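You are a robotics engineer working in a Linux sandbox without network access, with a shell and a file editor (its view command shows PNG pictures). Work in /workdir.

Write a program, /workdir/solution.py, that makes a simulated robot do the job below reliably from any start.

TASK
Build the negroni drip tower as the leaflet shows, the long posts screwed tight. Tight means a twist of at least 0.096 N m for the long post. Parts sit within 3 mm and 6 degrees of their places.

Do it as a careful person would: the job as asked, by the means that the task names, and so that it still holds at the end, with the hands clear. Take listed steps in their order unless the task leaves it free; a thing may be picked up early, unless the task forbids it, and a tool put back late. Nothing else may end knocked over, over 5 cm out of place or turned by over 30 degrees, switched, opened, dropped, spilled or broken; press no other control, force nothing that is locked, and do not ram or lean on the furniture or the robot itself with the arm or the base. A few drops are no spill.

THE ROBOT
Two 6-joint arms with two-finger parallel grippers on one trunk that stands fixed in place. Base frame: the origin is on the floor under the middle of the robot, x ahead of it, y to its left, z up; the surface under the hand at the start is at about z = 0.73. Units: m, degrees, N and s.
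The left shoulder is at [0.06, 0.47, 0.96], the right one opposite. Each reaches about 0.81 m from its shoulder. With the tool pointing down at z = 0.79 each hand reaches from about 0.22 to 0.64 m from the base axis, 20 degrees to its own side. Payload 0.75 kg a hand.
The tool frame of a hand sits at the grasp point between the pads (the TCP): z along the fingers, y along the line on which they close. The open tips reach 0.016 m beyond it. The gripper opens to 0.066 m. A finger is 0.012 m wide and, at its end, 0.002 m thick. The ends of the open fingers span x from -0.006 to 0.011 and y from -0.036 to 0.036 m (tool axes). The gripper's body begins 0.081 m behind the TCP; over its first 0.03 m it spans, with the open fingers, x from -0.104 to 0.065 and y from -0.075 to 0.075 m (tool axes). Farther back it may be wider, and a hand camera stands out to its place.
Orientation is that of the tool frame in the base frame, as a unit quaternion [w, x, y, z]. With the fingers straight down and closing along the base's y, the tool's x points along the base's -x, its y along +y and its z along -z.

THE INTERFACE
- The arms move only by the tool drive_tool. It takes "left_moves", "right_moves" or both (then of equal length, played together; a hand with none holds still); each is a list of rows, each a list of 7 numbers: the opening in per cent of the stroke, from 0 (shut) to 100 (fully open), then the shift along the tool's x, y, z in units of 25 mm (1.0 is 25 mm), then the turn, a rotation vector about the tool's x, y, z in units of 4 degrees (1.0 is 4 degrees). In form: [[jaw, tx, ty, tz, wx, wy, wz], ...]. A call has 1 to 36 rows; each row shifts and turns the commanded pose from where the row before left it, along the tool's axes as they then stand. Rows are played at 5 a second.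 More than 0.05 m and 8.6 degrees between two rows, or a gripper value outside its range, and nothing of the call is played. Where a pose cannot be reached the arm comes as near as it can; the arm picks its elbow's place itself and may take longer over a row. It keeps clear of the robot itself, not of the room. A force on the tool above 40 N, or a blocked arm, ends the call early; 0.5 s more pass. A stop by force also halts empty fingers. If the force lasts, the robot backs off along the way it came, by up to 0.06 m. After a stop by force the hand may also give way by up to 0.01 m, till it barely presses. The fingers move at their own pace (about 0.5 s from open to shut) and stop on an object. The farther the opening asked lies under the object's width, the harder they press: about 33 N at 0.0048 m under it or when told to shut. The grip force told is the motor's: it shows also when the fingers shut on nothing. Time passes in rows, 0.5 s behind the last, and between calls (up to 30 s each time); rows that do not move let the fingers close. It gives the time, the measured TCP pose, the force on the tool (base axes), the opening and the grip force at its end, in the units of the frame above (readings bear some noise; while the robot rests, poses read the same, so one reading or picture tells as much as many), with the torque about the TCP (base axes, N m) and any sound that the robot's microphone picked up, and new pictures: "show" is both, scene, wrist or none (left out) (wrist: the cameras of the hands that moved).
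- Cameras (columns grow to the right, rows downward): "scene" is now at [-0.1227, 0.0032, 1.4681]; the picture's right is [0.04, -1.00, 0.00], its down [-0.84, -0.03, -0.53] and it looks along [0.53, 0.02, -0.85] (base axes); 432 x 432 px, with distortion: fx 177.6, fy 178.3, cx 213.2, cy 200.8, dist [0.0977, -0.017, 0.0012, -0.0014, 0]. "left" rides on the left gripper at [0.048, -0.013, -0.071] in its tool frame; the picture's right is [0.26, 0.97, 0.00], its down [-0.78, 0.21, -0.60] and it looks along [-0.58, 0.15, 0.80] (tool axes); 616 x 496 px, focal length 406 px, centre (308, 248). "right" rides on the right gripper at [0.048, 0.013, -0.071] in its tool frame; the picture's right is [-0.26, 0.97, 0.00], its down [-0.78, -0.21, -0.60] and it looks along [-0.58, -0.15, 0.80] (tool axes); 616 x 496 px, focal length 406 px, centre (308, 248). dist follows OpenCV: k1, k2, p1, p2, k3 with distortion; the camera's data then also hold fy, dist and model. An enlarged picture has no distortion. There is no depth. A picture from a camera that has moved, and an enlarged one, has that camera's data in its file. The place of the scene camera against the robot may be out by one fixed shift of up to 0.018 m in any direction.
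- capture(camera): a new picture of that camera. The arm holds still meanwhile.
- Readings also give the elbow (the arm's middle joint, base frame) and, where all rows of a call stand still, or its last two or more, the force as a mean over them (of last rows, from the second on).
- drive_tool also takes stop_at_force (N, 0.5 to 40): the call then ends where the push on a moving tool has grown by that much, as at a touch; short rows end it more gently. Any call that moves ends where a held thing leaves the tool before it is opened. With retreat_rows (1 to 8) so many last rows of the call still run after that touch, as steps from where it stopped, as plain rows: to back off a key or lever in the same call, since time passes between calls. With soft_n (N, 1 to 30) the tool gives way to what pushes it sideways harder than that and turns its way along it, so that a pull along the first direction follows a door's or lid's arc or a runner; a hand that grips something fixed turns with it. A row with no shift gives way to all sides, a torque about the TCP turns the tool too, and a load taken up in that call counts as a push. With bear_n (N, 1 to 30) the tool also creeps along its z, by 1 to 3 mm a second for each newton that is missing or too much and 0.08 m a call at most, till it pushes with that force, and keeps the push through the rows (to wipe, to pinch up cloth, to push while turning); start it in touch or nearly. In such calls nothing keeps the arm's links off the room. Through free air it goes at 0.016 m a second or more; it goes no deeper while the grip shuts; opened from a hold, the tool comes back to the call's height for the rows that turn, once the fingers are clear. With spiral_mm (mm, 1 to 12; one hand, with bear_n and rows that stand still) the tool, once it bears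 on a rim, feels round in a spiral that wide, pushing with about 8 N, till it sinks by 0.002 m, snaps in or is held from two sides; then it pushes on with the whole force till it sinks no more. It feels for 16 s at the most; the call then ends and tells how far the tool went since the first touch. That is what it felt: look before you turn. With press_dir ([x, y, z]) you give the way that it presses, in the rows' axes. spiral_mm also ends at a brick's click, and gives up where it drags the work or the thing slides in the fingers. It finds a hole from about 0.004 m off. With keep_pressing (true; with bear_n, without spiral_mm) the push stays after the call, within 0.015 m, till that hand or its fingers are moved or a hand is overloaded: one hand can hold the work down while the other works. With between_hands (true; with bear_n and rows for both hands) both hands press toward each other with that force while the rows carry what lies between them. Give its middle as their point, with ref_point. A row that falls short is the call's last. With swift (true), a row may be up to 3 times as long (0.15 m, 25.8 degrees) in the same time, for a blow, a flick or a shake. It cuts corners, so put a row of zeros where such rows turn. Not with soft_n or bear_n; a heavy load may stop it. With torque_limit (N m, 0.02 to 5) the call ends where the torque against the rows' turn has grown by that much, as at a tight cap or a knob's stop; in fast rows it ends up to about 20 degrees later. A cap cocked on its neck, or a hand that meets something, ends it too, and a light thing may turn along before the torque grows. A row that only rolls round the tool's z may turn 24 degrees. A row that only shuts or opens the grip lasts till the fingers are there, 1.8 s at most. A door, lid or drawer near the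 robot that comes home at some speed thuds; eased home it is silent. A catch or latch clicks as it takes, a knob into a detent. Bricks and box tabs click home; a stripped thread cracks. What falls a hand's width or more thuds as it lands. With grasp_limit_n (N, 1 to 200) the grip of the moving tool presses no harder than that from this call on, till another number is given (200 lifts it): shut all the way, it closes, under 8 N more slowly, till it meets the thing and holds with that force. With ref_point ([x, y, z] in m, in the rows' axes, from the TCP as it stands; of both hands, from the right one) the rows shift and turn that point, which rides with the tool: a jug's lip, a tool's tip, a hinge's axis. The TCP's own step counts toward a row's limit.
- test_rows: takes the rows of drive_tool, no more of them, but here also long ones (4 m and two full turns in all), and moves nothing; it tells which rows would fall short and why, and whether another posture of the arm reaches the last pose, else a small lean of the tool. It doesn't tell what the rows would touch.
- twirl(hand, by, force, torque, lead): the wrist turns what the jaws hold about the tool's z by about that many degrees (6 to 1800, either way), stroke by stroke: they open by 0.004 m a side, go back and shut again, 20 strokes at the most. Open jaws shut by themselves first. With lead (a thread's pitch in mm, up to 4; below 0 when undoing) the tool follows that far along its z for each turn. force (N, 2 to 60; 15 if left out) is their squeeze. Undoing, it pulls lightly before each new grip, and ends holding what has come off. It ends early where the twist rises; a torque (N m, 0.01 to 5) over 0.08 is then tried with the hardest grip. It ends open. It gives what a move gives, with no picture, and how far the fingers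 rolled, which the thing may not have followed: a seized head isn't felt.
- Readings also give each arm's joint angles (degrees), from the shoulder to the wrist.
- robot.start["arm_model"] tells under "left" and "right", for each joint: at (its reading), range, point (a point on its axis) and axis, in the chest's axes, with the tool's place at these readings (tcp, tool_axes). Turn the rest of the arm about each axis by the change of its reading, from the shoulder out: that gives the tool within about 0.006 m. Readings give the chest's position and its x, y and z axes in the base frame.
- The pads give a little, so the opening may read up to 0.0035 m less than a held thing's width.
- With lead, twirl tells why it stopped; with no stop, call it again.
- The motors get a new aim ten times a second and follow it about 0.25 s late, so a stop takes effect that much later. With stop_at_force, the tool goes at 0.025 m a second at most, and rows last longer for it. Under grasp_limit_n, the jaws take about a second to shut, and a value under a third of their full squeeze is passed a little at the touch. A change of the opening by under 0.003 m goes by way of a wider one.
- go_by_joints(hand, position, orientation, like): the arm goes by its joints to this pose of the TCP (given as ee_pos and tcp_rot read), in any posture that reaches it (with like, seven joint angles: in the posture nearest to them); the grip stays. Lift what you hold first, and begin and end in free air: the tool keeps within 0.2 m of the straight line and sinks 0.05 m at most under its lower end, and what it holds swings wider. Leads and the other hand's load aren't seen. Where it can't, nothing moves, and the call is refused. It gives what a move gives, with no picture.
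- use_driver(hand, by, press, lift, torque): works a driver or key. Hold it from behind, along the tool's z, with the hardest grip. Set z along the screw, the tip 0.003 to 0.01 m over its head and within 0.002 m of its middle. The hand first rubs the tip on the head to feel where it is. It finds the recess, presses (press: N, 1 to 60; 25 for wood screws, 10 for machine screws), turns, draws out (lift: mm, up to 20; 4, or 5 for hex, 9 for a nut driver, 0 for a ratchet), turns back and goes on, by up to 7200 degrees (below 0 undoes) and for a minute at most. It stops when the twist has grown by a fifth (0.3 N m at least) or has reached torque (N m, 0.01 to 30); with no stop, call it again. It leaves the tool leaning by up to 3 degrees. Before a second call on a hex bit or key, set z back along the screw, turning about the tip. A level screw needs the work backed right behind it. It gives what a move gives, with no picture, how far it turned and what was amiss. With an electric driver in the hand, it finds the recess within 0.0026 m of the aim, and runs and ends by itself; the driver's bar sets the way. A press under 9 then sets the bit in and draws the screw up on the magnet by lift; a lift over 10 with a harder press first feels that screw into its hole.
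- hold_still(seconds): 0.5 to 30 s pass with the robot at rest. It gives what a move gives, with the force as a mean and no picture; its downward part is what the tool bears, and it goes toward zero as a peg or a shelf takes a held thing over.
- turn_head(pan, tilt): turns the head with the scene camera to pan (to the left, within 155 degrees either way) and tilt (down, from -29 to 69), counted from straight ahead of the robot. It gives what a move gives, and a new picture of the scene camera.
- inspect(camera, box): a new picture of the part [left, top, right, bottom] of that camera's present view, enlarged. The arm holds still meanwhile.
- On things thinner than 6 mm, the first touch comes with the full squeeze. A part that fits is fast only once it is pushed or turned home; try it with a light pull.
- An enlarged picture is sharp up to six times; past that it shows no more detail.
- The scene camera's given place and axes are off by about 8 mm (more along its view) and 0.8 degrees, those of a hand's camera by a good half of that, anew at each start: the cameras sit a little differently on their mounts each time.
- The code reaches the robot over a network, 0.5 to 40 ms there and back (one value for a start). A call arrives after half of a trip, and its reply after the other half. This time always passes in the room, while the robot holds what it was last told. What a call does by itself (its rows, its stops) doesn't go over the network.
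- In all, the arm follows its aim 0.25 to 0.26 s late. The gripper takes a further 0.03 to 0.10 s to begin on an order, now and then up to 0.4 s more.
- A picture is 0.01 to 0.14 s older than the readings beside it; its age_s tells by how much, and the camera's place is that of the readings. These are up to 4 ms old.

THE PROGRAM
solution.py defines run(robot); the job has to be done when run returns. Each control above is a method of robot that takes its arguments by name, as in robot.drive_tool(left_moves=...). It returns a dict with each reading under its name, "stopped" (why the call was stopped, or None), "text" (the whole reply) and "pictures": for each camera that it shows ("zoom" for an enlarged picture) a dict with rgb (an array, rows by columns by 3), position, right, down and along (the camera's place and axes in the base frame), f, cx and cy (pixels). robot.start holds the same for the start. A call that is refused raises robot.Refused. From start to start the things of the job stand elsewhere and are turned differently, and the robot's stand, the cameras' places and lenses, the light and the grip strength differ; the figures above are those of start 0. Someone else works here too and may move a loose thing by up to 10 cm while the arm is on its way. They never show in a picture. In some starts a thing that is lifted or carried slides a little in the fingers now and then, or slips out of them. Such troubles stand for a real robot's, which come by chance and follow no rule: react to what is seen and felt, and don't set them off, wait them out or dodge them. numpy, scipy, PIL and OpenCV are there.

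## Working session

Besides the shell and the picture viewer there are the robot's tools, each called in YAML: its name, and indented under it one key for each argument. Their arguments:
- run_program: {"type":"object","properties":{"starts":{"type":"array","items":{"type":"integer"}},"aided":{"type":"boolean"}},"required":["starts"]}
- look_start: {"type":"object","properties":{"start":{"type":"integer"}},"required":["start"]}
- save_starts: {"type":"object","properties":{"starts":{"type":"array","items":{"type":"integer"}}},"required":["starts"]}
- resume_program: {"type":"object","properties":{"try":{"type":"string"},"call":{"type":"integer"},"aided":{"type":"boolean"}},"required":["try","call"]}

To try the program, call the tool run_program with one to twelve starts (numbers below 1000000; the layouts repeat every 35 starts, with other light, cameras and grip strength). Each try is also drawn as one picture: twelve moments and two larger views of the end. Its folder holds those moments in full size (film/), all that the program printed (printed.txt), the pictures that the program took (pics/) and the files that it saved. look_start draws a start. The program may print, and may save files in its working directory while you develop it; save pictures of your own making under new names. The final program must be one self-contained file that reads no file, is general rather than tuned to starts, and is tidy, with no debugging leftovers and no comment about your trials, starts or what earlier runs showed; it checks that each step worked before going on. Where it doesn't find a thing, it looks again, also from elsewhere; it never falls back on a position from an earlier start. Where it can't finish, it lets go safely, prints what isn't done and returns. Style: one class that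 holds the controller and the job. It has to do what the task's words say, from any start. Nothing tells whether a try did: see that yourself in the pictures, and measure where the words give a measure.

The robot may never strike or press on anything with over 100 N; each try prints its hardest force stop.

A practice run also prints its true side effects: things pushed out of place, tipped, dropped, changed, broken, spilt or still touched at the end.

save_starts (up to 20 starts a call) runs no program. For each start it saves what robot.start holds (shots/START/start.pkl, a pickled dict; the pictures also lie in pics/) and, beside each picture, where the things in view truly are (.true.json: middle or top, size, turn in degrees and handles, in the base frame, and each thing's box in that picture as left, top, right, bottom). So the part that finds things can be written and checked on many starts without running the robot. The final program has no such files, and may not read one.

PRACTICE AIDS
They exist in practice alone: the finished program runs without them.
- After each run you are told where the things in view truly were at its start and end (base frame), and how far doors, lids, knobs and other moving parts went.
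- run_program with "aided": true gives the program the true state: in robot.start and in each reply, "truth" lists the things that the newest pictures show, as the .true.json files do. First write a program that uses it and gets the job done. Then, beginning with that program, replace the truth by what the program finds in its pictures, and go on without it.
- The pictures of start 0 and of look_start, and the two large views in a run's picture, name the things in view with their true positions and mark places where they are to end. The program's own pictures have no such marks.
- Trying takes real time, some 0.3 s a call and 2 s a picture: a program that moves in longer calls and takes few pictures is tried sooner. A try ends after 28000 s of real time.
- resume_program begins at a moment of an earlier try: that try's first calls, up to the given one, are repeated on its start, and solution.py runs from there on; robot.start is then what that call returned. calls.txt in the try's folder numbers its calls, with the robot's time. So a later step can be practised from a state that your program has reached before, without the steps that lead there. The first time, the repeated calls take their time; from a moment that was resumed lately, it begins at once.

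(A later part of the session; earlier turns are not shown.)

```bash
cd /workdir && cat src/e_survey.py
```

```text
    # ------------------------------------------------------------ finding things

    def enlarge(self, middle):
        """An enlarged picture of the scene camera about a sight line, given by its slopes to the right and down."""
        lens, square = self.scene.lens, np.dot(middle, middle)
        k1, k2 = lens["dist"][:2]
        pixel = np.array(middle) * (1 + k1 * square + k2 * square ** 2) * lens["f"] + (lens["cx"], lens["cy"])
        reach = int(TILE * (1 + 2 * k1 * square) * lens["f"]) + 1
        pixel = np.clip(pixel, reach, np.array(lens["rgb"].shape[1::-1]) - reach).astype(int)
        return self.robot.inspect(camera="scene", box=np.r_[pixel - reach, pixel + reach].tolist())["pictures"]["zoom"]

    def panorama(self):
        """A sharp view of the whole table, put together from enlarged pictures of the scene camera."""
        for hand in SIDE:
            self.park(hand)
        self.scene.lens = self.robot.turn_head(pan=0, tilt=50)["pictures"]["scene"]
        self.view_of("scene", self.scene.lens)
        extent = project(Record(f=1.0, centre=0.0), self.scene.given, WORKSPACE)
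        low, high, f = extent.min(0), extent.max(0), 950.0
        size = tuple(((high - low) * f).astype(int))
        total, weights = np.zeros((size[1], size[0], 3), np.float32), np.full((size[1], size[0], 1), 1e-20, np.float32)
        middles = [np.linspace(a + TILE, b - TILE, int(np.ceil((b - a - 2 * TILE) / (1.8 * TILE))) + 1)
                   for a, b in zip(low, high)]
        for middle in itertools.product(*middles):
            tile = self.enlarge(middle)
            scale = f / tile["f"]
            warp = np.c_[scale * np.eye(2), -low * f - scale * (np.array([tile["cx"], tile["cy"]]) - 0.5)]
            window = np.outer(*(np.bartlett(count) ** 4 for count in tile["rgb"].shape[:2]))
            weight = cv2.warpAffine(window.astype(np.float32), warp, size)[..., None]
            total += weight * cv2.warpAffine(tile["rgb"], warp, size, flags=cv2.INTER_CUBIC, borderMode=cv2.BORDER_REPLICATE)
            weights += weight
        rgb = np.round(total / weights).astype(np.uint8)
        return Record(camera="scene", rgb=rgb, image=colours(rgb), f=f, centre=-low * f)

    def over_table(self, points):
        """How far points lie inside the edge of the table, as far as the scene camera shows it."""
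        camera = self.locate_camera("scene")[0]
        rays = self.table_rays @ camera[:3, :3].T
        corners = camera[:3, 3] + rays * (TABLE - camera[2, 3]) / np.minimum(rays[:, 2:], -1e-3)
        sides = ConvexHull(corners[:, :2]).equations
        return -(points[..., :2] @ sides[:, :2].T + sides[:, 2]).max(-1)

    def sort_colours(self, view):
        """Gives a view its material maps, less what the known things explain."""
        view.materials = material_maps(view.image)
        if view.camera == "scene":
            contours = cv2.findContours(cv2.erode((view.materials["table"] > 0.9).astype(np.uint8), np.ones((5, 5))),
                                        cv2.RETR_EXTERNAL, cv2.CHAIN_APPROX_SIMPLE)[0]
            large = np.vstack([contour for contour in contours if cv2.contourArea(contour) > 5000])
            corners = cv2.approxPolyDP(cv2.convexHull(large), 2, True)[:, 0]
            self.table_rays = np.c_[(corners - view.centre) / view.f, np.ones(len(corners))]
            table = cv2.fillConvexPoly(np.zeros(view.image.shape[:2], np.float32), corners, 1)
            for material in ("paper", "steel", "china", "glass"):
                view.materials[material] *= table
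        view.unexplained = {material: suited.copy() for material, suited in view.materials.items()}
        for name in self.known(but=["shelf rest"]):
            if self.in_view(view, name):
                self.explain(view, name)

    def explain(self, view, name):
        """Wipes a found thing out of the maps, so that no search starts within it."""
        form = self.things[name].shape
        pixels = project(view, self.locate_camera(view.camera)[0], apply(self.where(name), form.body.points))
        outline = cv2.convexHull(np.clip(pixels, -9999, 9999).astype(np.int32))
        region = cv2.dilate(cv2.fillConvexPoly(np.zeros(view.image.shape[:2], np.uint8), outline, 1), np.ones((5, 5))) > 0
        its_own = region & (cv2.dilate(view.materials[form.material], np.ones((3, 3))) > 0.5)
        for material, suited in view.unexplained.items():
            if material == form.material or {material, form.material} <= {"dark wood", "copper", "brass", "steel"}:
                suited[region] = 0
            elif "glass" not in (material, form.material):
                suited[its_own] = 0

    def floors(self, name):
        """The heights on which a thing may rest, each with the board that bears it. Only a stray one is sought on boards."""
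        if not self.things[name].hints:
            return [(TABLE + RAIL * (name in SHELVES), None)]
        return [(TABLE, None)] + [(self.where(board)[2, 3] + self.things[board].shape.height, board) for board in self.boards()]

    def within(self, board, points):
        """Whether points lie over or under a board."""
        corners, local = self.things[board].shape.body.points, apply(inverse(self.where(board)), points)
        return (np.abs(local[..., :2]) < corners.max(0)[:2] + 4).all(-1)

    def seeds(self, view, form, suited, level, floor, board):
        """Places on a floor over which, at this level, the picture suits a shape's material."""
        camera = self.locate_camera(view.camera)[0]
        xs, ys = np.meshgrid(np.arange(160, 880, 3.0), np.arange(-720, 780, 3.0))
        points = np.stack([xs, ys, 0 * xs + floor + level], axis=-1)
        seen = sample(np.pad(suited, 1), project(view, camera, points) + 1) * ((points - camera[:3, 3]) @ camera[:3, 2] > 30)
        seen *= self.within(board, points) if board else (self.over_table(points) > 0) | (xs < 230)
        screens = [(PLATE, np.eye(4))] + [(SHAPES[name].body, self.where(name)) for name in self.known() if name == "leaflet"]
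        for body, frame in screens + (self.bodies(view.camera)[:2] if view.camera in SIDE else []):
            back, some = inverse(frame), seen > 0
            seen[some] *= ~behind(body, apply(back, camera[:3, 3]), apply(back, points[some]), 6.0)
        much, result = cv2.GaussianBlur(seen, (0, 0), min(form.radius / 7, 20)), []
        while len(result) < (3 if board else 6) * (1 + form.glass) and much.max() > 0.1:
            row, column = np.unravel_index(much.argmax(), much.shape)
            result.append(points[row, column] * (1, 1, 0) + floor * UP)
            cv2.circle(much, (int(column), int(row)), int(form.radius / (3 if form.round and not form.glass else 4) + 3), 0, -1)
        return result

    def sweep(self, view, name, seed, suited, rests):
        """Tries a thing in each resting pose all round a place. Gives the best score and pose."""
        thing, camera = self.things[name], self.locate_camera(view.camera)[0]
        form, scale = thing.shape, view.f / norm(seed - camera[:3, 3])
        reach = 0.4 * form.radius + 9
        steps = np.linspace(-reach, reach, 31)
        offsets = np.array([(x, y) for x in steps for y in steps if np.hypot(x, y) <= reach], np.float32)
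        middle, margin = project(view, camera, seed + form.centre * UP), 1.35 * scale * (reach + form.radius)
        low = np.maximum(middle - margin, 0).astype(int)
        high = np.minimum(middle + margin, view.image.shape[1::-1]).astype(int)
        if (high - low).min() < 12:
            return 0.0, None
        crop = np.s_[low[1]:high[1], low[0]:high[0]]
        maps = edge_maps(view.image[crop], min(scale, CLOSE_UP), 3 if form.glass else 1)
        field = np.pad(spread(maps, max(1.0, 0.9 * scale * (steps[1] - steps[0]))), ((0, 0), (1, 1), (1, 1)))
        material = np.pad(suited[crop], 1)

        def pixels_of(points):
            pixels = [project(view, camera, points + step) for step in (0, (1, 0, 0), (0, 1, 0))]
            at = pixels[0] - low + 1.5 + np.tensordot(offsets, np.array(pixels[1:]) - pixels[0], 1)
            at = np.clip(at, 0, high - low + 1).astype(int)
            return at[..., 1], at[..., 0]

        best = 0.0, None
        for rest in rests:
            thing.frame = shift(*seed) @ rest
            mirroring = form.material == "steel" and tilt_of(rest) > 15 * DEG
            probes = stroke((0, 0, 2), (0, 0, form.height - 6), 2)[0] if mirroring else form.inside
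            colour = np.ones(1) if form.glass else material[pixels_of(apply(thing.frame, probes))].mean(1)
            outline = self.outline(view, name, occlusion=form.round) if colour.max() > 0.3 else None
            if outline and len(outline.points) >= (60 if form.glass else 15):
                planes = map_index(self.trace(view, outline).normals, outline.looks)
                edges = field[(planes, *pixels_of(apply(thing.frame, outline.points)))].mean(1)
                scores = 2 * edges * (0.6 + 0.4 * outline.share) * np.minimum(colour / (0.7 if form.round else 0.9), 1)
                if scores.max() > best[0]:
                    best = scores.max(), shift(*offsets[scores.argmax()]) @ thing.frame
        return best

    def nearness(self, name, frame, others):
        """The distance from a thing at this pose to the nearest of the others; below 0 where they overlap."""
        points, result = apply(frame, self.things[name].shape.points), 99.0
        for other in others:
            body, local = self.things[other].shape.body, apply(inverse(self.where(other)), points)
            result = min(result, (local @ body.planes[:, :3].T + body.planes[:, 3]).max(1).min())
        return result

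    def could_rest(self, name, frame):
        """Whether a thing at this pose is borne by something, leans only where it touches, and is not sunk in a board."""
        form, others = self.things[name].shape, self.known(but=[name])
        points, sunk = apply(frame, form.points), 0.0
        for board in set(self.boards()) - {name}:
            for piece in self.things[board].shape.pieces:
                sunk += np.mean(distance_to(piece, apply(inverse(self.where(board) @ piece.frame), points)) < -3)
        steady = any(abs(tilt_of(frame) - tilt) < 9 * DEG for tilt in (0, *form.rests)) and points[:, 2].min() < TABLE + 8
        return sunk < 0.25 and points[:, 2].min() > TABLE - 6 and (steady or self.nearness(name, frame, others) < 6)

    def known(self, but=()):
        return [name for name, thing in self.things.items() if not thing.lost and name not in but]

    def lose(self, name):
        """Takes a thing as lost. Where it was last is the first place to look."""
        thing = self.things[name]
        thing.hints = [self.where(name), *thing.hints[:2]]
        self.put(name, self.where(name), np.zeros(6))
        thing.lost = True

    def miss(self, name):
        self.lose(name)
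        raise Failure(f"the {name} is not where it was")

    def accept(self, view, name, frame):
        """Takes a thing as found. Where it touches another, it may lean on it or stand on it."""
        form, hints = self.things[name].shape, self.things[name].hints
        if not form.round and hints and frame[:3, 0] @ hints[0][:3, 0] < 0:
            frame = frame @ turn(2, np.pi)
        propped = (form.round or name in SHELVES and hints) and self.nearness(name, frame, self.known()) < 3
        lying = 10 * DEG < tilt_of(frame) < 170 * DEG
        lean = (5 if propped or lying else 0.2) * DEG
        spin = 8 * DEG if lying or not form.round or name == "valve" else 0
        self.put(name, frame, [lean, lean, spin, 30, 30, 9 if propped else 2 if lying else 0.2])
        self.observe(view, [name], least=0, most=2.5 + form.radius / 40)
        if name in ("chamber", "reservoir") and lying:
            self.tell_ends(view, name)
        if form.round and not form.glass and name != "valve" and view.camera in SIDE:
            self.try_reversed(view, name, [lean, lean, 0, 5, 5, 2])
        if name == "valve" and view.camera in SIDE:
            self.find_knob(view, gain=2)
        self.explain(view, name)

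    def evidence(self, view, outline, chosen=slice(None)):
        """How many of an outline's points a view bears out, less those that it does not."""
        if len(outline.points[chosen]) == 0:
            return 0.0
        trace = self.trace(view, outline)
        offsets, strength = find_edges(view.image, trace.pixels[chosen], trace.normals[chosen], outline.looks[chosen],
                                       outline.scale, 2 + int(outline.scale / 2))
        return np.sum(np.minimum(strength / 0.08, 1) / (1 + (offsets / outline.scale * 1.2) ** 2) - 0.45)

    def try_reversed(self, view, name, deviations):
        """Fits a standing or lying part end for end as well, and keeps the fit that the view bears out better."""
        form, frame, state = self.things[name].shape, self.where(name), self.saved()
        standing = abs(frame[2, 2]) > 0.98 and max(form.leanings, default=0) > 3
        if standing or abs(frame[2, 2]) < 0.15:
            before = self.evidence(view, self.outline(view, name))
            self.put(name, frame @ shift(z=form.height if standing else sum(form.band)) @ turn(0, np.pi), deviations)
            self.observe(view, [name], least=0, most=8)
            if self.evidence(view, self.outline(view, name)) < before + 3:
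                self.restore(state)

    def knob_score(self, view):
        """How well a view bears out the valve's dark knob: above 0 where it shows, below 0 where it should but does not."""
        outline = self.outline(view, "valve")
        head = outline.points[:, 0] > 21
        if apply(self.where("valve"), (22, 0, 24))[2] < TABLE:
            return -20.0
        if head.sum() < 6:
            return 0.0
        score, pixels = self.evidence(view, outline, outline.points[:, 0] > 15.5), self.trace(view, outline).pixels[head]
        brightness, _, yellow, _ = np.median(sample(view.image, (pixels + pixels.mean(0))[None] / 2)[0], axis=0)
        return score if brightness < np.log(115) and yellow < 0.8 else min(score, 0) - 8

    def find_knob(self, view, gain):
        """Turns the valve about its axis where a view speaks by this gain for another place of its knob."""
        state, valve, scores = self.saved(), self.things["valve"], []
        frame, spins = self.grasp_of("valve"), wrap(np.arange(120) * 3 * DEG)
        self.mean[valve.index] = 0
        for spin in spins:
            valve.frame = frame @ turn(2, spin)
            knob_way = self.where("valve")[:3, 0]
            raised = tilt_of(self.where("valve")) > 45 * DEG and knob_way[2] > 0
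            scores.append(self.knob_score(view) - 3 * raised + 0.2 * knob_way @ self.locate_camera(view.camera)[0][:3, 2])
        self.restore(state)
        if max(scores) > np.array(scores)[np.abs(spins) < 5 * DEG].max() + gain:
            self.put("valve", frame @ turn(2, spins[np.argmax(scores)]), [2 * DEG] * 3 + [1.5] * 3, valve.parent)
            self.observe(view, ["valve"], least=0)

    def tell_ends(self, view, name):
        """Turns a lying glass end for end where need be: from the side, its shoulder is darker than its mouth."""
        frame, camera = self.where(name), self.locate_camera(view.camera)[0]
        mouth, shoulder = self.things[name].shape.pieces[0].rims[:2]
        eye = apply(inverse(frame), camera[:3, 3]) - UP * (mouth[1] + shoulder[1]) / 2

        def darkness(radius, height, _):
            points = ring(radius, height, 2)[0]
            points = points[points @ unit(eye * (1, 1, 0)) > 10] + np.arange(-5, 5.1, 0.5)[:, None, None] * UP
            across = sample(view.image[..., 0], project(view, camera, apply(frame, points)))
            return np.median(np.median(across, axis=0) - across.min(0))

        if view.camera in SIDE and abs(unit(eye)[2]) < 0.26 and darkness(*mouth) > 1.3 * darkness(*shoulder):
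            self.put(name, frame @ shift(z=mouth[1] + shoulder[1]) @ turn(0, np.pi), [2 * DEG] * 3 + [2] * 3)
            self.observe(view, [name], least=0)

    def candidates(self, view, name, wanted, near):
        """Scores and poses for a lost thing: near a given pose, else where it has been and anywhere in the view."""
        thing, form = self.things[name], self.things[name].shape
        yaws = {"leaflet": range(-126, -54, 3), "long block": range(0, 360, 3), "rack": range(0, 360, 3),
                "valve": range(0, 360, 10)}.get(name, [0] if form.round else range(0, 180, 3))
        suited = np.maximum(view.materials[form.material], 0.0 if near is None else 0.5)
        hints, finds = thing.hints if near is None else [near], []
        middles = [apply(hint, form.centre) for hint in hints]
        self.forget(thing.index, np.zeros(6))

        def places(level):
            for floor, board in self.floors(name):
                colour = view.materials[form.material] if board else view.unexplained[form.material]
                seeds = [middle * (1, 1, 0) + floor * UP for middle in middles if not board or self.within(board, middle)]
                if near is None or thing.hints:
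                    seeds += [seed for seed in self.seeds(view, form, colour, level, floor, board)
                              if near is None or 10 < norm(seed[:2] - middles[0][:2]) < 60]
                yield from ((seed, colour if near is None else suited) for seed in seeds)

        def attempt(places, rests, weight):
            for place in places:
                score, frame = self.sweep(view, name, *place, rests)
                least = 0.27 if (form.glass or name == "leaflet") and view.camera == "scene" else 0.38
                if middles:
                    score -= np.clip((min(norm((place[0] - middle)[:2]) for middle in middles) - 130) / 1000, 0, 0.15)
                if view.camera == "scene" and any(norm((place[0] - decoy)[:2]) < 45 for decoy in thing.decoys):
                    score /= 2
                if score > least and (not thing.hints or self.could_rest(name, frame)):
                    finds.append((score, 1.0 if tilt_of(frame) < 0.2 else weight, frame))
            return sum(score > 0.8 for score, _, _ in finds) >= wanted

        def tilted(tilts, step):
            return [resting(form, tilt, yaw * DEG) for tilt in tilts for yaw in range(0, 360, step if tilt < 3 else 360)]

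        weight = 0.85 if name in TIPPY or thing.hints else 0.55
        for hint, middle in zip(hints, middles):
            foot = middle * (1, 1, 0) + UP * apply(hint, form.points)[:, 2].min()
            spins = yaws if form.round else range(-12, 13, 3)
            attempt([(foot, suited)], [shift(*-foot) @ hint @ turn(2, spin * DEG) for spin in spins], weight)
        if not attempt(places(form.level), [resting(form, 0, yaw * DEG) for yaw in yaws], weight) and form.round:
            lying = list(places(min(form.level, form.pieces[0].profile[:, 0].max())))
            enough = attempt(lying, tilted(form.rests, 12 if form.radius < 45 else 5), weight)
            if not enough and thing.hints and view.camera in SIDE:
                attempt([place for place in lying if self.nearness(name, shift(*place[0]), self.known()) < form.radius],
                        tilted(np.arange(18, 170, 18) * DEG, 20), 0.75)
        return [(score * weight, form, frame) for score, weight, frame in finds]

    def find(self, view, names, near=None):
        """Looks for those of these things that are lost, and accepts the clearest finds first."""
        lost, finds = [name for name in names if self.things[name].lost], []
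        for name in lost:
            twins = [other for other in lost if self.things[other].kind == self.things[name].kind]
            if name == twins[0] or self.things[name].hints:
                finds += self.candidates(view, name, len(twins), near)
        for score, form, frame in sorted(finds, key=lambda entry: -entry[0]):
            name = next((name for name in lost if self.things[name].lost and self.things[name].shape is form), None)
            rivals = [other for other in self.known() if other in lost or self.things[other].shape is form
                      or self.things[other].shape.glass and form.glass
                      or self.things[other].shape.round and self.things[other].parent is None]
            if name and self.nearness(name, frame, rivals) > -7:
                self.accept(view, name, frame)

    def unload_rack(self, view):
        """From here on the rack and its four posts count as things of their own."""
        rack = self.things["rack"]
        rack.kind, rack.shape = "rack", SHAPES["rack"]
        for name, (x, z) in RACKED.items():
            self.put(name, self.where("rack") @ shift(x, 0, z), [0.3 * DEG, 0.3 * DEG, 0, 2, 2, 0.2])
        for name, support in self.observe(view, [*RACKED, "rack"], least=0.5).items():
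            if name in RACKED and support is not None and support < 0.5:
                self.lose(name)
        self.sort_colours(view)

    def find_all(self, view):
        """Looks for everything that is lost in one view, from the large things to the small."""
        for names in (["leaflet"], ["base", "pale shelf", "long block"], ["rack"]):
            self.find(view, names)
        if self.things["rack"].kind == "full rack" and not self.things["rack"].lost:
            self.unload_rack(view)
        for names in (["dark shelf", "small block"], [*RACKED],
                      ["spreader", "basket", "lid", "funnel", "valve", "finial 1", "finial 2"],
                      ["flask", "chamber", "reservoir"]):
            self.find(view, names)
        if self.things["shelf rest"].lost and not any(self.things[name].lost for name in SHELVES):
            dark, pale = (self.where(name) for name in SHELVES)
            middle = (dark[:3, 3] + pale[:3, 3]) / 2 - RAIL * UP
            self.put("shelf rest", pose(dark[:3, :3], middle), [0, 0, 2 * DEG, 8, 8, 0.2])
            self.observe(view, ["shelf rest"], most=4)

    def support(self, view, name):
        """The share of a thing's outline that a view bears out. The estimate stays as it is."""
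        return self.observe(view, [name], least=np.inf)[name] or 0.0

    def examine(self, name):
        """Finds a loose part afresh from close by, till two views agree on its pose. Else it is lost again."""
        thing, form, last_way = self.things[name], self.things[name].shape, -UP
        needed, shown = (CLEAR[form.material] - 0.01 * len(thing.decoys)) * bool(thing.hints), 0.0
        for _ in range(6 if name == "valve" else 4):
            before = self.where(name)
            lying = tilt_of(before) > 70 * DEG
            best_angle = np.pi / 2 if lying else (40 if form.glass else 30) * DEG

            def merit(way):
                return (0.3 * way[2] - abs(np.arccos(way @ before[:3, 2]) - best_angle) - max(0, 0.35 - norm(way - last_way))
                        + 0.5 * (name == "valve") * way @ before[:3, 0])

            view = self.look_at(apply(before, form.inside[:12]), merit, name)
            last_way = unit(self.locate_camera(view.camera)[0][:3, 3] - before[:3, 3])
            thing.lost = True
            self.sort_colours(view)
            self.find(view, [name], near=before)
            change = inverse(before) @ self.where(name)
            agreed = not thing.lost and norm(apply(change, form.centre) - form.centre) < 5 and tilt_of(change) < 8 * DEG
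            shown = 0.0 if thing.lost else max(shown * agreed, self.support(view, name))
            agreed = agreed and shown >= needed
            if thing.lost or agreed and (name != "valve" or abs(yaw_of(change)) < 12 * DEG and self.knob_score(view) > 2.5):
                break
        if not agreed:
            thing.lost = True
            thing.decoys.append(apply(before, form.centre))

    def find_label(self):
        """Finds out which of the base's long sides bears the brass label."""
        contrast = {}
        for side in (-1, 1):
            points = apply(self.where("base"), [(x, 60 * side, z) for x in range(-60, 61, 3) for z in (10, 13, 16)])
            way = self.where("base")[:3, :3] @ unit(np.array([0, side, 1.0]))
            view = self.look_at(points, lambda toward: -norm(toward - way), "base")
            camera, along = self.locate_camera(view.camera)[0], np.abs(np.repeat(range(-60, 61, 3), 3))
            seen = ~np.any(self.hidden(view, camera[:3, 3], points, "base"), axis=0)
            yellow = sample(view.image[..., 2] - view.image[..., 1], project(view, camera, points)[None])[0]
            middle, ends = yellow[seen & (along <= 30)], yellow[seen & (along > 41)]
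            contrast[side] = np.median(middle) - np.median(ends) if min(len(middle), len(ends)) > 8 else 0.22
            if contrast[side] > 0.35:
                break
        self.label_side = max(contrast, key=contrast.get)

    def missing(self):
        return [name for name in ("base", *SEATS) if self.things[name].lost]

    def scan(self, count):
        """Searches with the hands' cameras from so many places, first where the lost things were last."""
        hints = [hint[:3, 3] for name in self.missing() for hint in self.things[name].hints[:1]]
        hints += [decoy for name in self.missing() for decoy in self.things[name].decoys[-1:]]
        places = [np.array([x, y, TABLE + 30]) for x in (250, 450, 620) for y in range(-510, 700, 170)]
        places.sort(key=lambda place: min([norm(place - hint) for hint in hints], default=place[0]))
        for place in (hints + places)[:count]:
            lost = self.missing()
            if not lost:
                return
            view = self.look_at(place[None], lambda way: -abs(way[2] - 0.85), distance=290)
            self.sort_colours(view)
            self.find_all(view)
            self.examine_all(lost)

    def examine_all(self, names):
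        for name in sorted(names, key=lambda name: self.where(name)[1, 3]):
            thing, frame = self.things[name], self.where(name)
            racked = name in RACKED and tilt_of(frame) < 3 * DEG and self.nearness(name, frame, ["rack"]) < 3
            if not thing.lost and (thing.shape.round or name in SHELVES and thing.hints) and not racked:
                self.examine(name)

    def absent(self, view, name):
        """Whether a thing does not show in the panorama where it should."""
        least = 0.2 if self.things[name].shape.glass else 0.4
        return self.outline(view, name).share > 0.6 and (self.observe(view, [name], least=0.9)[name] or 0.0) < least

    def survey(self):
        """Checks that all things are where they were, and searches ever more widely for those that are not."""
        for count in (2, 8, 28):
            view = self.panorama()
            for name in self.known(but=FIXTURES):
                if self.things[name].parent is None and self.absent(view, name):
                    self.lose(name)
            self.sort_colours(view)
            for _ in range(2):
                lost = self.missing()
                self.find_all(view)
                if not self.calibrated and not self.things["base"].lost:
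                    self.doubt_layout()
                    for hand in SIDE:
                        self.calibrate(hand)
                    self.calibrated = True
                self.examine_all(lost)
            self.scan(count)
            if not self.missing():
                for name in self.uncovered():
                    if self.things[name].kind not in ("long post", "chamber") and self.absent(view, name):
                        self.check_seat(name)
                return
        raise Failure("not found: " + ", ".join(self.missing()))
```

```bash
cd /workdir && cat src/d_hands.py
```

```text
    # ------------------------------------------------------------ planning grasps

    def grasps(self, name, start, width, lowest, top, upended=False):
        """Yields a cost, a key shared by grasps that differ only by a turn about the thing's axis, and a tool pose.

        A far or upended thing gets a finer choice, and under a lying one the fingertips stay off the table.
        """
        thing = self.things[name]
        flip = shift(z=thing.shape.height) @ turn(0, np.pi) if upended else np.eye(4)
        start = start @ flip
        lying = tilt_of(start) > 15 * DEG
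        fine = upended or min(from_shoulder(hand, start[:3, 3])[0] for hand in SIDE) > 670
        if thing.shape.round:
            turns = np.arange(0, 360, 7.5 if fine else 15) * DEG + lying * np.arctan2(start[2, 1], start[2, 0])
            keys = [(tilt, 0, 0, 0) for tilt in (0, 10, 20, 30, 40, 50, 60, 75, 90, 105, 120)]
            bands = (99, 12, 8.5) if fine else (12,)
            keys += [(tilt, 0, max(top - lowest - band, 0), 0) for band in bands
                     for tilt in (range(28, 66, 3) if fine else (35, 45, 55)) if band == 99 or top - lowest > band + 1]
        else:
            turns = (0, np.pi)
            variants = [(0, 0, 0), (-22, 0, 0), (22, 0, 0), (0, 5, 0), (0, 3, -5), (0, 3, 5), (0, 3, -10), (0, 3, 10)]
            keys = [(tilt, *variant) for tilt in (0, 10, 20, 30, 40) for variant in variants]
        keys = sorted({(way * tilt, *variant) for tilt, *variant in keys for way in (-1, 1)})
        for key in keys:
            tilt, along, higher, lean = key
            cos, corner = max(np.cos(tilt * DEG), 0), 5 * abs(np.sin(tilt * DEG))
            floor = lowest + higher
            depth = np.clip((top - 2 - floor - corner) / max(cos, 0.6), 4, 12 if cos > 0.5 else 7)
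            if lying:
                depth = min(depth, max(4.0, (width / 2 - 3 - 5.5 * cos) / max(corner / 5, 0.1)))
            height = min(floor + depth * cos + corner, top - 1) if cos > 0.4 else (floor + top) / 2
            pad = shift(0 if thing.kind == "long post" else -PAD_X, 0, depth - PAD_TIP)
            cost = (tilt / 28) ** 2 + (tilt > 0) + abs(along) / 12 + min(higher, 5) + abs(lean) / 2
            for angle in turns:
                knob_hidden = 1 + np.cos(angle) + (90 if upended else 6) * np.sin(angle) ** 4 if name == "valve" else 0
                yield (cost + knob_hidden, (*key, upended), flip @ turn(2, angle) @ shift(along, 0, height)
                       @ turn(1, np.pi + tilt * DEG) @ turn(0, lean * DEG) @ pad)

    def strain(self, hand, tool, rise):
        """How awkward it is to work at this tool pose, lift from it and draw back; with the joint readings."""
        readings = []
        for frame in (tool, shift(z=rise) @ tool, tool @ shift(z=-BACK)):
            readings.append(self.joints_at(hand, frame))
            if joint_room(readings[-1]) < -2 * DEG or np.abs(readings[-1] - readings[0]).max() > 50 * DEG:
                return np.inf, None
        q = readings[0] / DEG
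        tight = max(0, 22 - min(joint_room(reading) for reading in readings) / DEG)
        return (tight / 11) ** 2 + (max(0, 60 - q[2]) / 20) ** 2 + (q[3] / 50) ** 2 + (q[5] / 130) ** 2, readings

    def crowding(self, hand, readings, jaw, around):
        gaps = [self.gaps(hand, q, jaw, around) for q in readings]
        if min(gap.min() for gap in gaps) < 4:
            return np.inf
        return sum((np.maximum(16 - gap, 0) ** 2 / 70 + np.maximum(7 - gap, 0) ** 2 / 2).sum() for gap in gaps)

    def plan_place(self, name, hand, width, grasp, goal, around):
        """The cost of the easiest of a goal's poses for a thing held so, and that pose.

        A thing that is laid down is turned about its axis so that the fingers stay level.
        """
        frames, points = goal.frames, self.things[name].shape.points
        if tilt_of(frames[0]) > 15 * DEG:
            spins = [turn(2, np.arctan2(grasp[0, 1], grasp[1, 1]) + half) for half in (0, np.pi)]
            spin = min(spins, key=lambda spin: (frames[0] @ spin @ grasp)[2, 2])
            rise = apply(frames[0], points)[:, 2].min() - apply(frames[0] @ spin, points)[:, 2].min()
            frames = [shift(z=rise) @ frame @ spin for frame in frames]
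        options = [(*self.strain(hand, frame @ grasp, goal.depth + HOVER), frame) for frame in frames
                   if (frame @ grasp)[2, 2] < -0.2]
        best = np.inf, None
        for cost, readings, frame in sorted(options, key=lambda option: option[0]):
            if cost >= best[0]:
                break
            cost += self.crowding(hand, readings, opening_for(width), around)
            if cost < best[0]:
                best = cost, frame
        return best

    def picks(self, name, start):
        """The ways within reach to grip a thing at this pose, the easiest first. Their crowding is left open."""
        form, result = self.things[name].shape, []
        for grip in form.grips + form.head_grips * bool(tilt_of(start) > UPENDED):
            for hand, (cost, key, grasp) in itertools.product(SIDE, self.grasps(name, start, *grip)):
                tool = start @ grasp
                strain, readings = self.strain(hand, tool, LIFT) if abs(tool[2, 1]) < 0.35 and tool[2, 2] < -0.2 else (0, None)
                if readings:
                    result.append(Record(cost=cost + strain + 10 * abs(tool[2, 1]), hand=hand, width=grip[0], grasp=grasp,
                                         key=(hand, grip[0], key), readings=readings, crowding=None))
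        return sorted(result, key=lambda pick: pick.cost)

    def plan_move(self, name, picks, goal, least=np.inf):
        """The best of these picks to take a thing to a goal, with the whole cost; None where none costs less than this."""
        own = surround([cloud(self.things[name].shape.points)])
        around = {hand: self.surroundings(hand, but=[name], parked=True) for hand in SIDE}
        best, placings = None, {}
        for pick in picks:
            hand, width, grasp = pick.hand, pick.width, pick.grasp
            if pick.cost + (pick.crowding or 0) >= least:
                continue
            if pick.key not in placings or len(goal.frames) <= 2:
                free = min(body_gaps(body, grasp, own)[0] for body in HAND) >= 4
                placings[pick.key] = self.plan_place(name, hand, width, grasp, goal, around[hand])[0] if free else np.inf
            cost = pick.cost + placings[pick.key]
            if cost < least:
                if pick.crowding is None:
                    pick.crowding = self.crowding(hand, pick.readings, opening_for(width), around[hand])
                if cost + pick.crowding < least:
                    least = cost + pick.crowding
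                    best = Record(cost=least, hand=hand, grasp=grasp, width=width)
        return best

    # ------------------------------------------------------------ looking

    def study(self, view, names):
        """Fits these things to a view, and then the others that it shows. Gives the support of all."""
        support = self.observe(view, names)
        return self.observe(view, self.known(but=names)) | support

    def refit(self, view, names, loosen, good, gain):
        """Fits things as they were and, unless that fit is good, again with their pose loosened.

        Keeps the second fit only where it is better by the gain. Gives the support, and whether they have moved.
        """
        before, steady = self.saved(), self.observe(view, names)
        if mean_support(steady, good) >= good:
            return steady, False
        after = self.saved()
        self.restore(before)
        loosen()
        moved = self.observe(view, names)
        if any(moved.values()) and mean_support(moved, good) > max(mean_support(steady, good) + gain, 0.42):
            return moved, True
        self.restore(after)
        return steady, False

    def check_grip(self, view, name):
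        """Fits a held thing. Gives whether it has slid in the fingers."""
        def loosen():
            self.put(name, self.grasp_of(name), SLID, self.things[name].parent, pivot=(PAD_X, 0, 8))

        return self.refit(view, [name], loosen, good=0.93, gain=0.07)[1]

    def tower(self):
        return [name for name, thing in self.things.items() if "base" in (name, thing.parent)]

    def uncovered(self):
        """The parts in the tower that have no other above them."""
        parts = [name for name in SEATS if self.things[name].parent == "base"]
        return [name for k, name in enumerate(parts)
                if not any(name in SHELVES or other in SHELVES or SEATS[other][0] == SEATS[name][0] for other in parts[k + 1:])]

    def check_tower(self, view):
        """Fits the tower, which may have crept a little or been pushed. Gives the support of its parts."""
        self.doubt("base", CREPT)
        support = self.refit(view, self.tower(), lambda: self.doubt("base", PUSHED), good=0.7, gain=0.12)[0]
        held = self.arms[view.camera].held
        through_glass = held and self.things[held].shape.glass
        if max((value for value in support.values() if value is not None), default=1.0) < (0.18 if through_glass else 0.35):
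            self.miss("base")
        return support

    def viewpoints(self, hand, point, distances, count):
        """Yields joint readings at which the hand's camera looks at a point, with the camera's place."""
        bearing = from_shoulder(hand, point)[1]
        for sideways, outward, roll in self.random.normal((0, -10, 0), (22, 25, 75), (count, 3)) * DEG:
            aim = turn(2, bearing) @ turn(0, sideways) @ turn(1, np.pi - outward) @ turn(2, roll) @ CAMERA_ON_HAND[hand]
            camera = pose(aim[:3, :3], point) @ turn(0, 9 * DEG) @ shift(z=-self.random.uniform(*distances)) @ turn(0, -9 * DEG)
            q = self.joints_at(hand, camera @ inverse(CAMERA_ON_HAND[hand]))
            if joint_room(q) > 4 * DEG and abs(q[3]) < 70 * DEG and unit(camera[:3, 3] - point)[2] > 0.45:
                yield q, camera[:3, 3]

    def free_views(self, options, margin):
        """Yields those of the options (merit, hand, joint readings, ...) where the arm has room, the best first."""
        around = {hand: self.surroundings(hand, parked=True) for hand in SIDE}
        for option in sorted(options, key=lambda option: -option[0]):
            hand, q = option[1:3]
            if links(hand, q)[-1][0, 3] > 170 and self.gaps(hand, q, OPEN, around[hand]).min() > margin + 10:
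                yield option

    def visit(self, options, margin):
        """Goes to the best free one of the options and gives the view from there."""
        for _, hand, q in self.free_views(options, margin):
            self.park(OTHER[hand])
            self.arms[hand].jaw = OPEN
            self.travel(hand, q, margin)
            return self.hand_view(hand)
        raise Failure("there is no free place to look from")

    def look_at(self, points, merit, name=None, distance=210):
        """A view of some points of a thing, from about this distance. The merit rates the direction to the camera."""
        centre = points.mean(0)
        options = [(merit(unit(eye - centre)) - np.abs(q - self.arms[hand].q).max() / 15 - farther / 100, hand, q, eye)
                   for hand in SIDE for farther, count in ((0, 900), (60, 300), (120, 300))
                   for q, eye in self.viewpoints(hand, centre, distance + farther + np.array([-28, 30]), count)]
        view = self.visit([(rating - 2 * self.screened(eye, points, name)[1].mean(), hand, q)
                           for rating, hand, q, eye in itertools.islice(self.free_views(options, 28), 150)], 28)
        self.observe(view, self.boards(), least=0.6)
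        return view

    def boards(self):
        return [name for name in self.known(but=["leaflet"]) if not self.things[name].shape.round]

    def replay(self, hand, state, shots):
        """Fits the boards afresh to views, each with its joint readings. Gives the mean support and the unknowns."""
        arm, supports = self.arms[hand], []
        self.restore(state)
        now = arm.q
        for view, arm.q in shots:
            self.forget(arm.jitter, JITTER)
            supports.append(mean_support(self.observe(view, self.boards()), 0.0))
        arm.q = now
        return np.mean(supports), self.mean

    def calibrate(self, hand):
        """Looks at the boards from the places that tell most about the errors of the arm and its camera.

        A wrong first fit would mislead all later ones, so each view gets its turn as the first.
        """
        before, shots = self.saved(), []
        for _ in range(7):
            options = []
            for name in set(self.boards()) - {"shelf rest"}:
                frame, change = self.locate(name)
                centre = frame @ shift(z=self.things[name].shape.height)
                for q, _ in self.viewpoints(hand, centre[:3, 3], (200, 340), 300 if name == "base" else 120):
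                    rows = adjoint(inverse(centre)) @ (change - self.locate_camera(hand, q)[1])
                    rows /= np.array([0.4 * DEG] * 3 + [0.7] * 3)[:, None]
                    gain = np.linalg.slogdet(np.eye(6) + rows @ self.covariance @ rows.T)[1]
                    options.append((gain - np.abs(q - self.arms[hand].q).max() / 3 + (name == "base"), hand, q))
            shots.append((self.visit(options, 55), self.arms[hand].q))
            fits = [self.replay(hand, before, shots[k:] + shots[:k]) for k in range(len(shots))]
            best_mean = max(fits, key=lambda fit: fit[0])[1]
            self.replay(hand, (best_mean, *before[1:]), shots)

    # ------------------------------------------------------------ picking and placing

    def look_before(self, hand, name):
        """Makes sure, from close by, that a thing is still there, unless it has just been found again at this very place."""
        thing = self.things[name]
        found_again = any(norm((hint - self.where(name))[:3, 3]) < 6 for hint in thing.hints[:1])
        self.doubt(name, [0, 0, 0 if thing.shape.round else 0.5 * DEG, 1.5, 1.5, 0])
        support = self.study(self.hand_view(hand), [name])[name]
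        if support is not None and support < thing.shape.least_support and not found_again:
            self.miss(name)

    def pick(self, name, plan):
        """Looks at a thing from close by, grips it and lifts it."""
        hand, grasp, arm = plan.hand, plan.grasp, self.arms[plan.hand]
        self.park(OTHER[hand])
        arm.width, arm.jaw = plan.width, opening_for(plan.width)
        self.travel(hand, self.joints_at(hand, self.where(name) @ grasp @ shift(z=-BACK)))
        self.look_before(hand, name)
        tool = self.where(name) @ grasp
        self.slide(hand, tool @ shift(z=-0.6 * BACK))
        self.slide(hand, tool, pace=8)
        self.settle(hand, tool, tolerance=0.9, tries=3)
        self.grip(name, hand)
        self.slide(hand, shift(z=LIFT) @ self.where(hand), pace=7, free=False)

    def grip(self, name, hand):
        """Shuts the fingers on a thing, which they centre and more or less square between them."""
        arm, thing = self.arms[hand], self.things[name]
        self.set_jaw(hand, 0)
        if not -5 < arm.gap - arm.width < 2.5:
            self.set_jaw(hand, opening_for(arm.width))
            self.miss(name)
        frame, across = inverse(self.where(hand)) @ self.where(name), np.array([0.0, 1.0, 0.0])
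        pad = apply(inverse(frame), (PAD_X, 0, 8))
        touch = pad * ((0, 0, 1) if thing.shape.round else (1, 0, 1))
        side = unit(frame[1, :3] * (1, 1, 0)) if thing.shape.round else across * np.sign(frame[1, 1])
        squaring = np.cross(frame[:3, :3] @ side, across)
        squared = nudge([*squaring, 0, 0, 0]) @ frame
        squared[:3, 3] += apply(frame, touch) * (1, 0, 1) - apply(squared, touch)
        thing.hints = [self.where(name)]
        self.put(name, squared, np.add(IN_HAND, [*0.6 * np.abs(squaring), 0, 0, 0]), hand, pivot=(PAD_X, 0, 8))
        if name == "valve":
            spin = thing.index[2]
            self.covariance[spin, spin] += (4 * DEG) ** 2
        arm.held = name

    def release(self, hand, parent, frame):
        """Opens the fingers and draws the hand back. The thing is taken to rest in its parent at this pose."""
        arm, name = self.arms[hand], self.arms[hand].held
        self.put(name, frame, [0.4 * DEG, 0.4 * DEG, 0, 0.6, 0.6, 0.4], parent)
        arm.held = None
        self.set_jaw(hand, opening_for(arm.width))
        self.slide(hand, self.where(hand) @ shift(z=-BACK), pace=8, free=False)

    def tool_for(self, name, frame):
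        """The tool pose that brings a held thing to this pose."""
        return frame @ inverse(self.grasp_of(name))

    def carry_low(self, name, frame):
        """Keeps a held thing near the table on its way to the foot of the tower, so that it could not fall far."""
        hand, form = self.things[name].parent, self.things[name].shape
        around, away = self.surroundings(hand), (self.where(name) - frame)[:3, 3] * (1, 1, 0)
        for height, distance, swing in itertools.product((40, 65), (110, 140, 170), (0, -25, 25)):
            via = shift(*apply(turn(2, swing * DEG), distance * unit(away))) @ frame
            via[2, 3] += TABLE + height - apply(via, form.points)[:, 2].min()
            q = self.joints_at(hand, self.tool_for(name, via))
            if norm(away) > distance + 50 and frame[2, 3] > via[2, 3] + 30 and joint_room(q) > 0:
                if self.gaps(hand, q, self.arms[hand].gap, around, self.load(hand)).min() > 24:
                    return self.travel(hand, q, margin=18)

    def hover(self, name, goal):
        """Carries a held thing to just above its goal. Gives the pose it is to get, within the goal's parent."""
        hand = self.things[name].parent
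        self.check_grip(self.hand_view(hand), name)
        grasp = inverse(self.grasp_of(name))
        for fall in (0,) if goal.parent else (0, 4, 9):
            raised = Record(depth=goal.depth, frames=[shift(z=fall) @ frame for frame in goal.frames])
            frame = self.plan_place(name, hand, self.arms[hand].width, grasp, raised, self.surroundings(hand))[1]
            if frame is not None:
                break
        else:
            raise Failure(f"the {name} cannot be set down as it is held")
        seat = inverse(self.where(goal.parent)) @ frame
        self.things[name].hints.append(frame)
        if goal.parent:
            self.carry_low(name, frame)
        self.travel(hand, self.joints_at(hand, shift(z=goal.depth + HOVER) @ self.tool_for(name, frame)))
        return seat

    def lower(self, name, goal, seat, aside, swing):
        """Lines a held thing up over its seat by sight and lets it down. Gives how much too high it stays.

        While it enters, it is swung to and fro about its axis, so that it slides down the chamfers.
        """
        hand = self.things[name].parent

        def tool(height, angle=0.0):
            return self.tool_for(name, shift(*aside, height) @ self.where(goal.parent) @ seat @ turn(2, angle))

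        while swing > 0.2 * DEG and min(joint_room(self.joints_at(hand, tool(0, way * swing))) for way in (-1, 1)) < 0:
            swing /= 2
        for height in (13, 7) if goal.parent else (13,):
            view = self.hand_view(hand)
            slid = self.check_grip(view, name)
            if goal.parent:
                self.check_tower(view)
            if slid:
                self.slide(hand, tool(goal.depth + 18), pace=5)
            self.slide(hand, tool(goal.depth + height), pace=5)
        for height in (5, 4, 3.5, 3) if goal.parent else ():
            if height < 5 and norm(self.offset(name, goal, seat)[:2] - aside) < 0.6:
                break
            self.follow(hand, [self.joints_at(hand, tool(goal.depth + height))])
        height = self.offset(name, goal, seat)[2]
        for _ in range(5):
            entering = height > goal.depth - 5 and goal.parent
            end = max(goal.depth - 7, -3) if entering else -3
            rows = 16 if entering and swing else int((height - end) / 3) + 1
            path = [tool(height + (end - height) * k / rows, bool(entering) * swing * np.sin(k * np.pi / 4))
                    for k in range(1, rows + 1)]
            self.follow(hand, [self.joints_at(hand, frame) for frame in path], free=False)
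            self.check_grip(self.hand_view(hand), name)
            last, (*aside, height) = height, self.offset(name, goal, seat)
            if height < 1.8 or height > last - 1 or not goal.parent:
                break
        return height

    def offset(self, name, goal, seat):
        return (self.where(name) - self.where(goal.parent) @ seat)[:3, 3]
```

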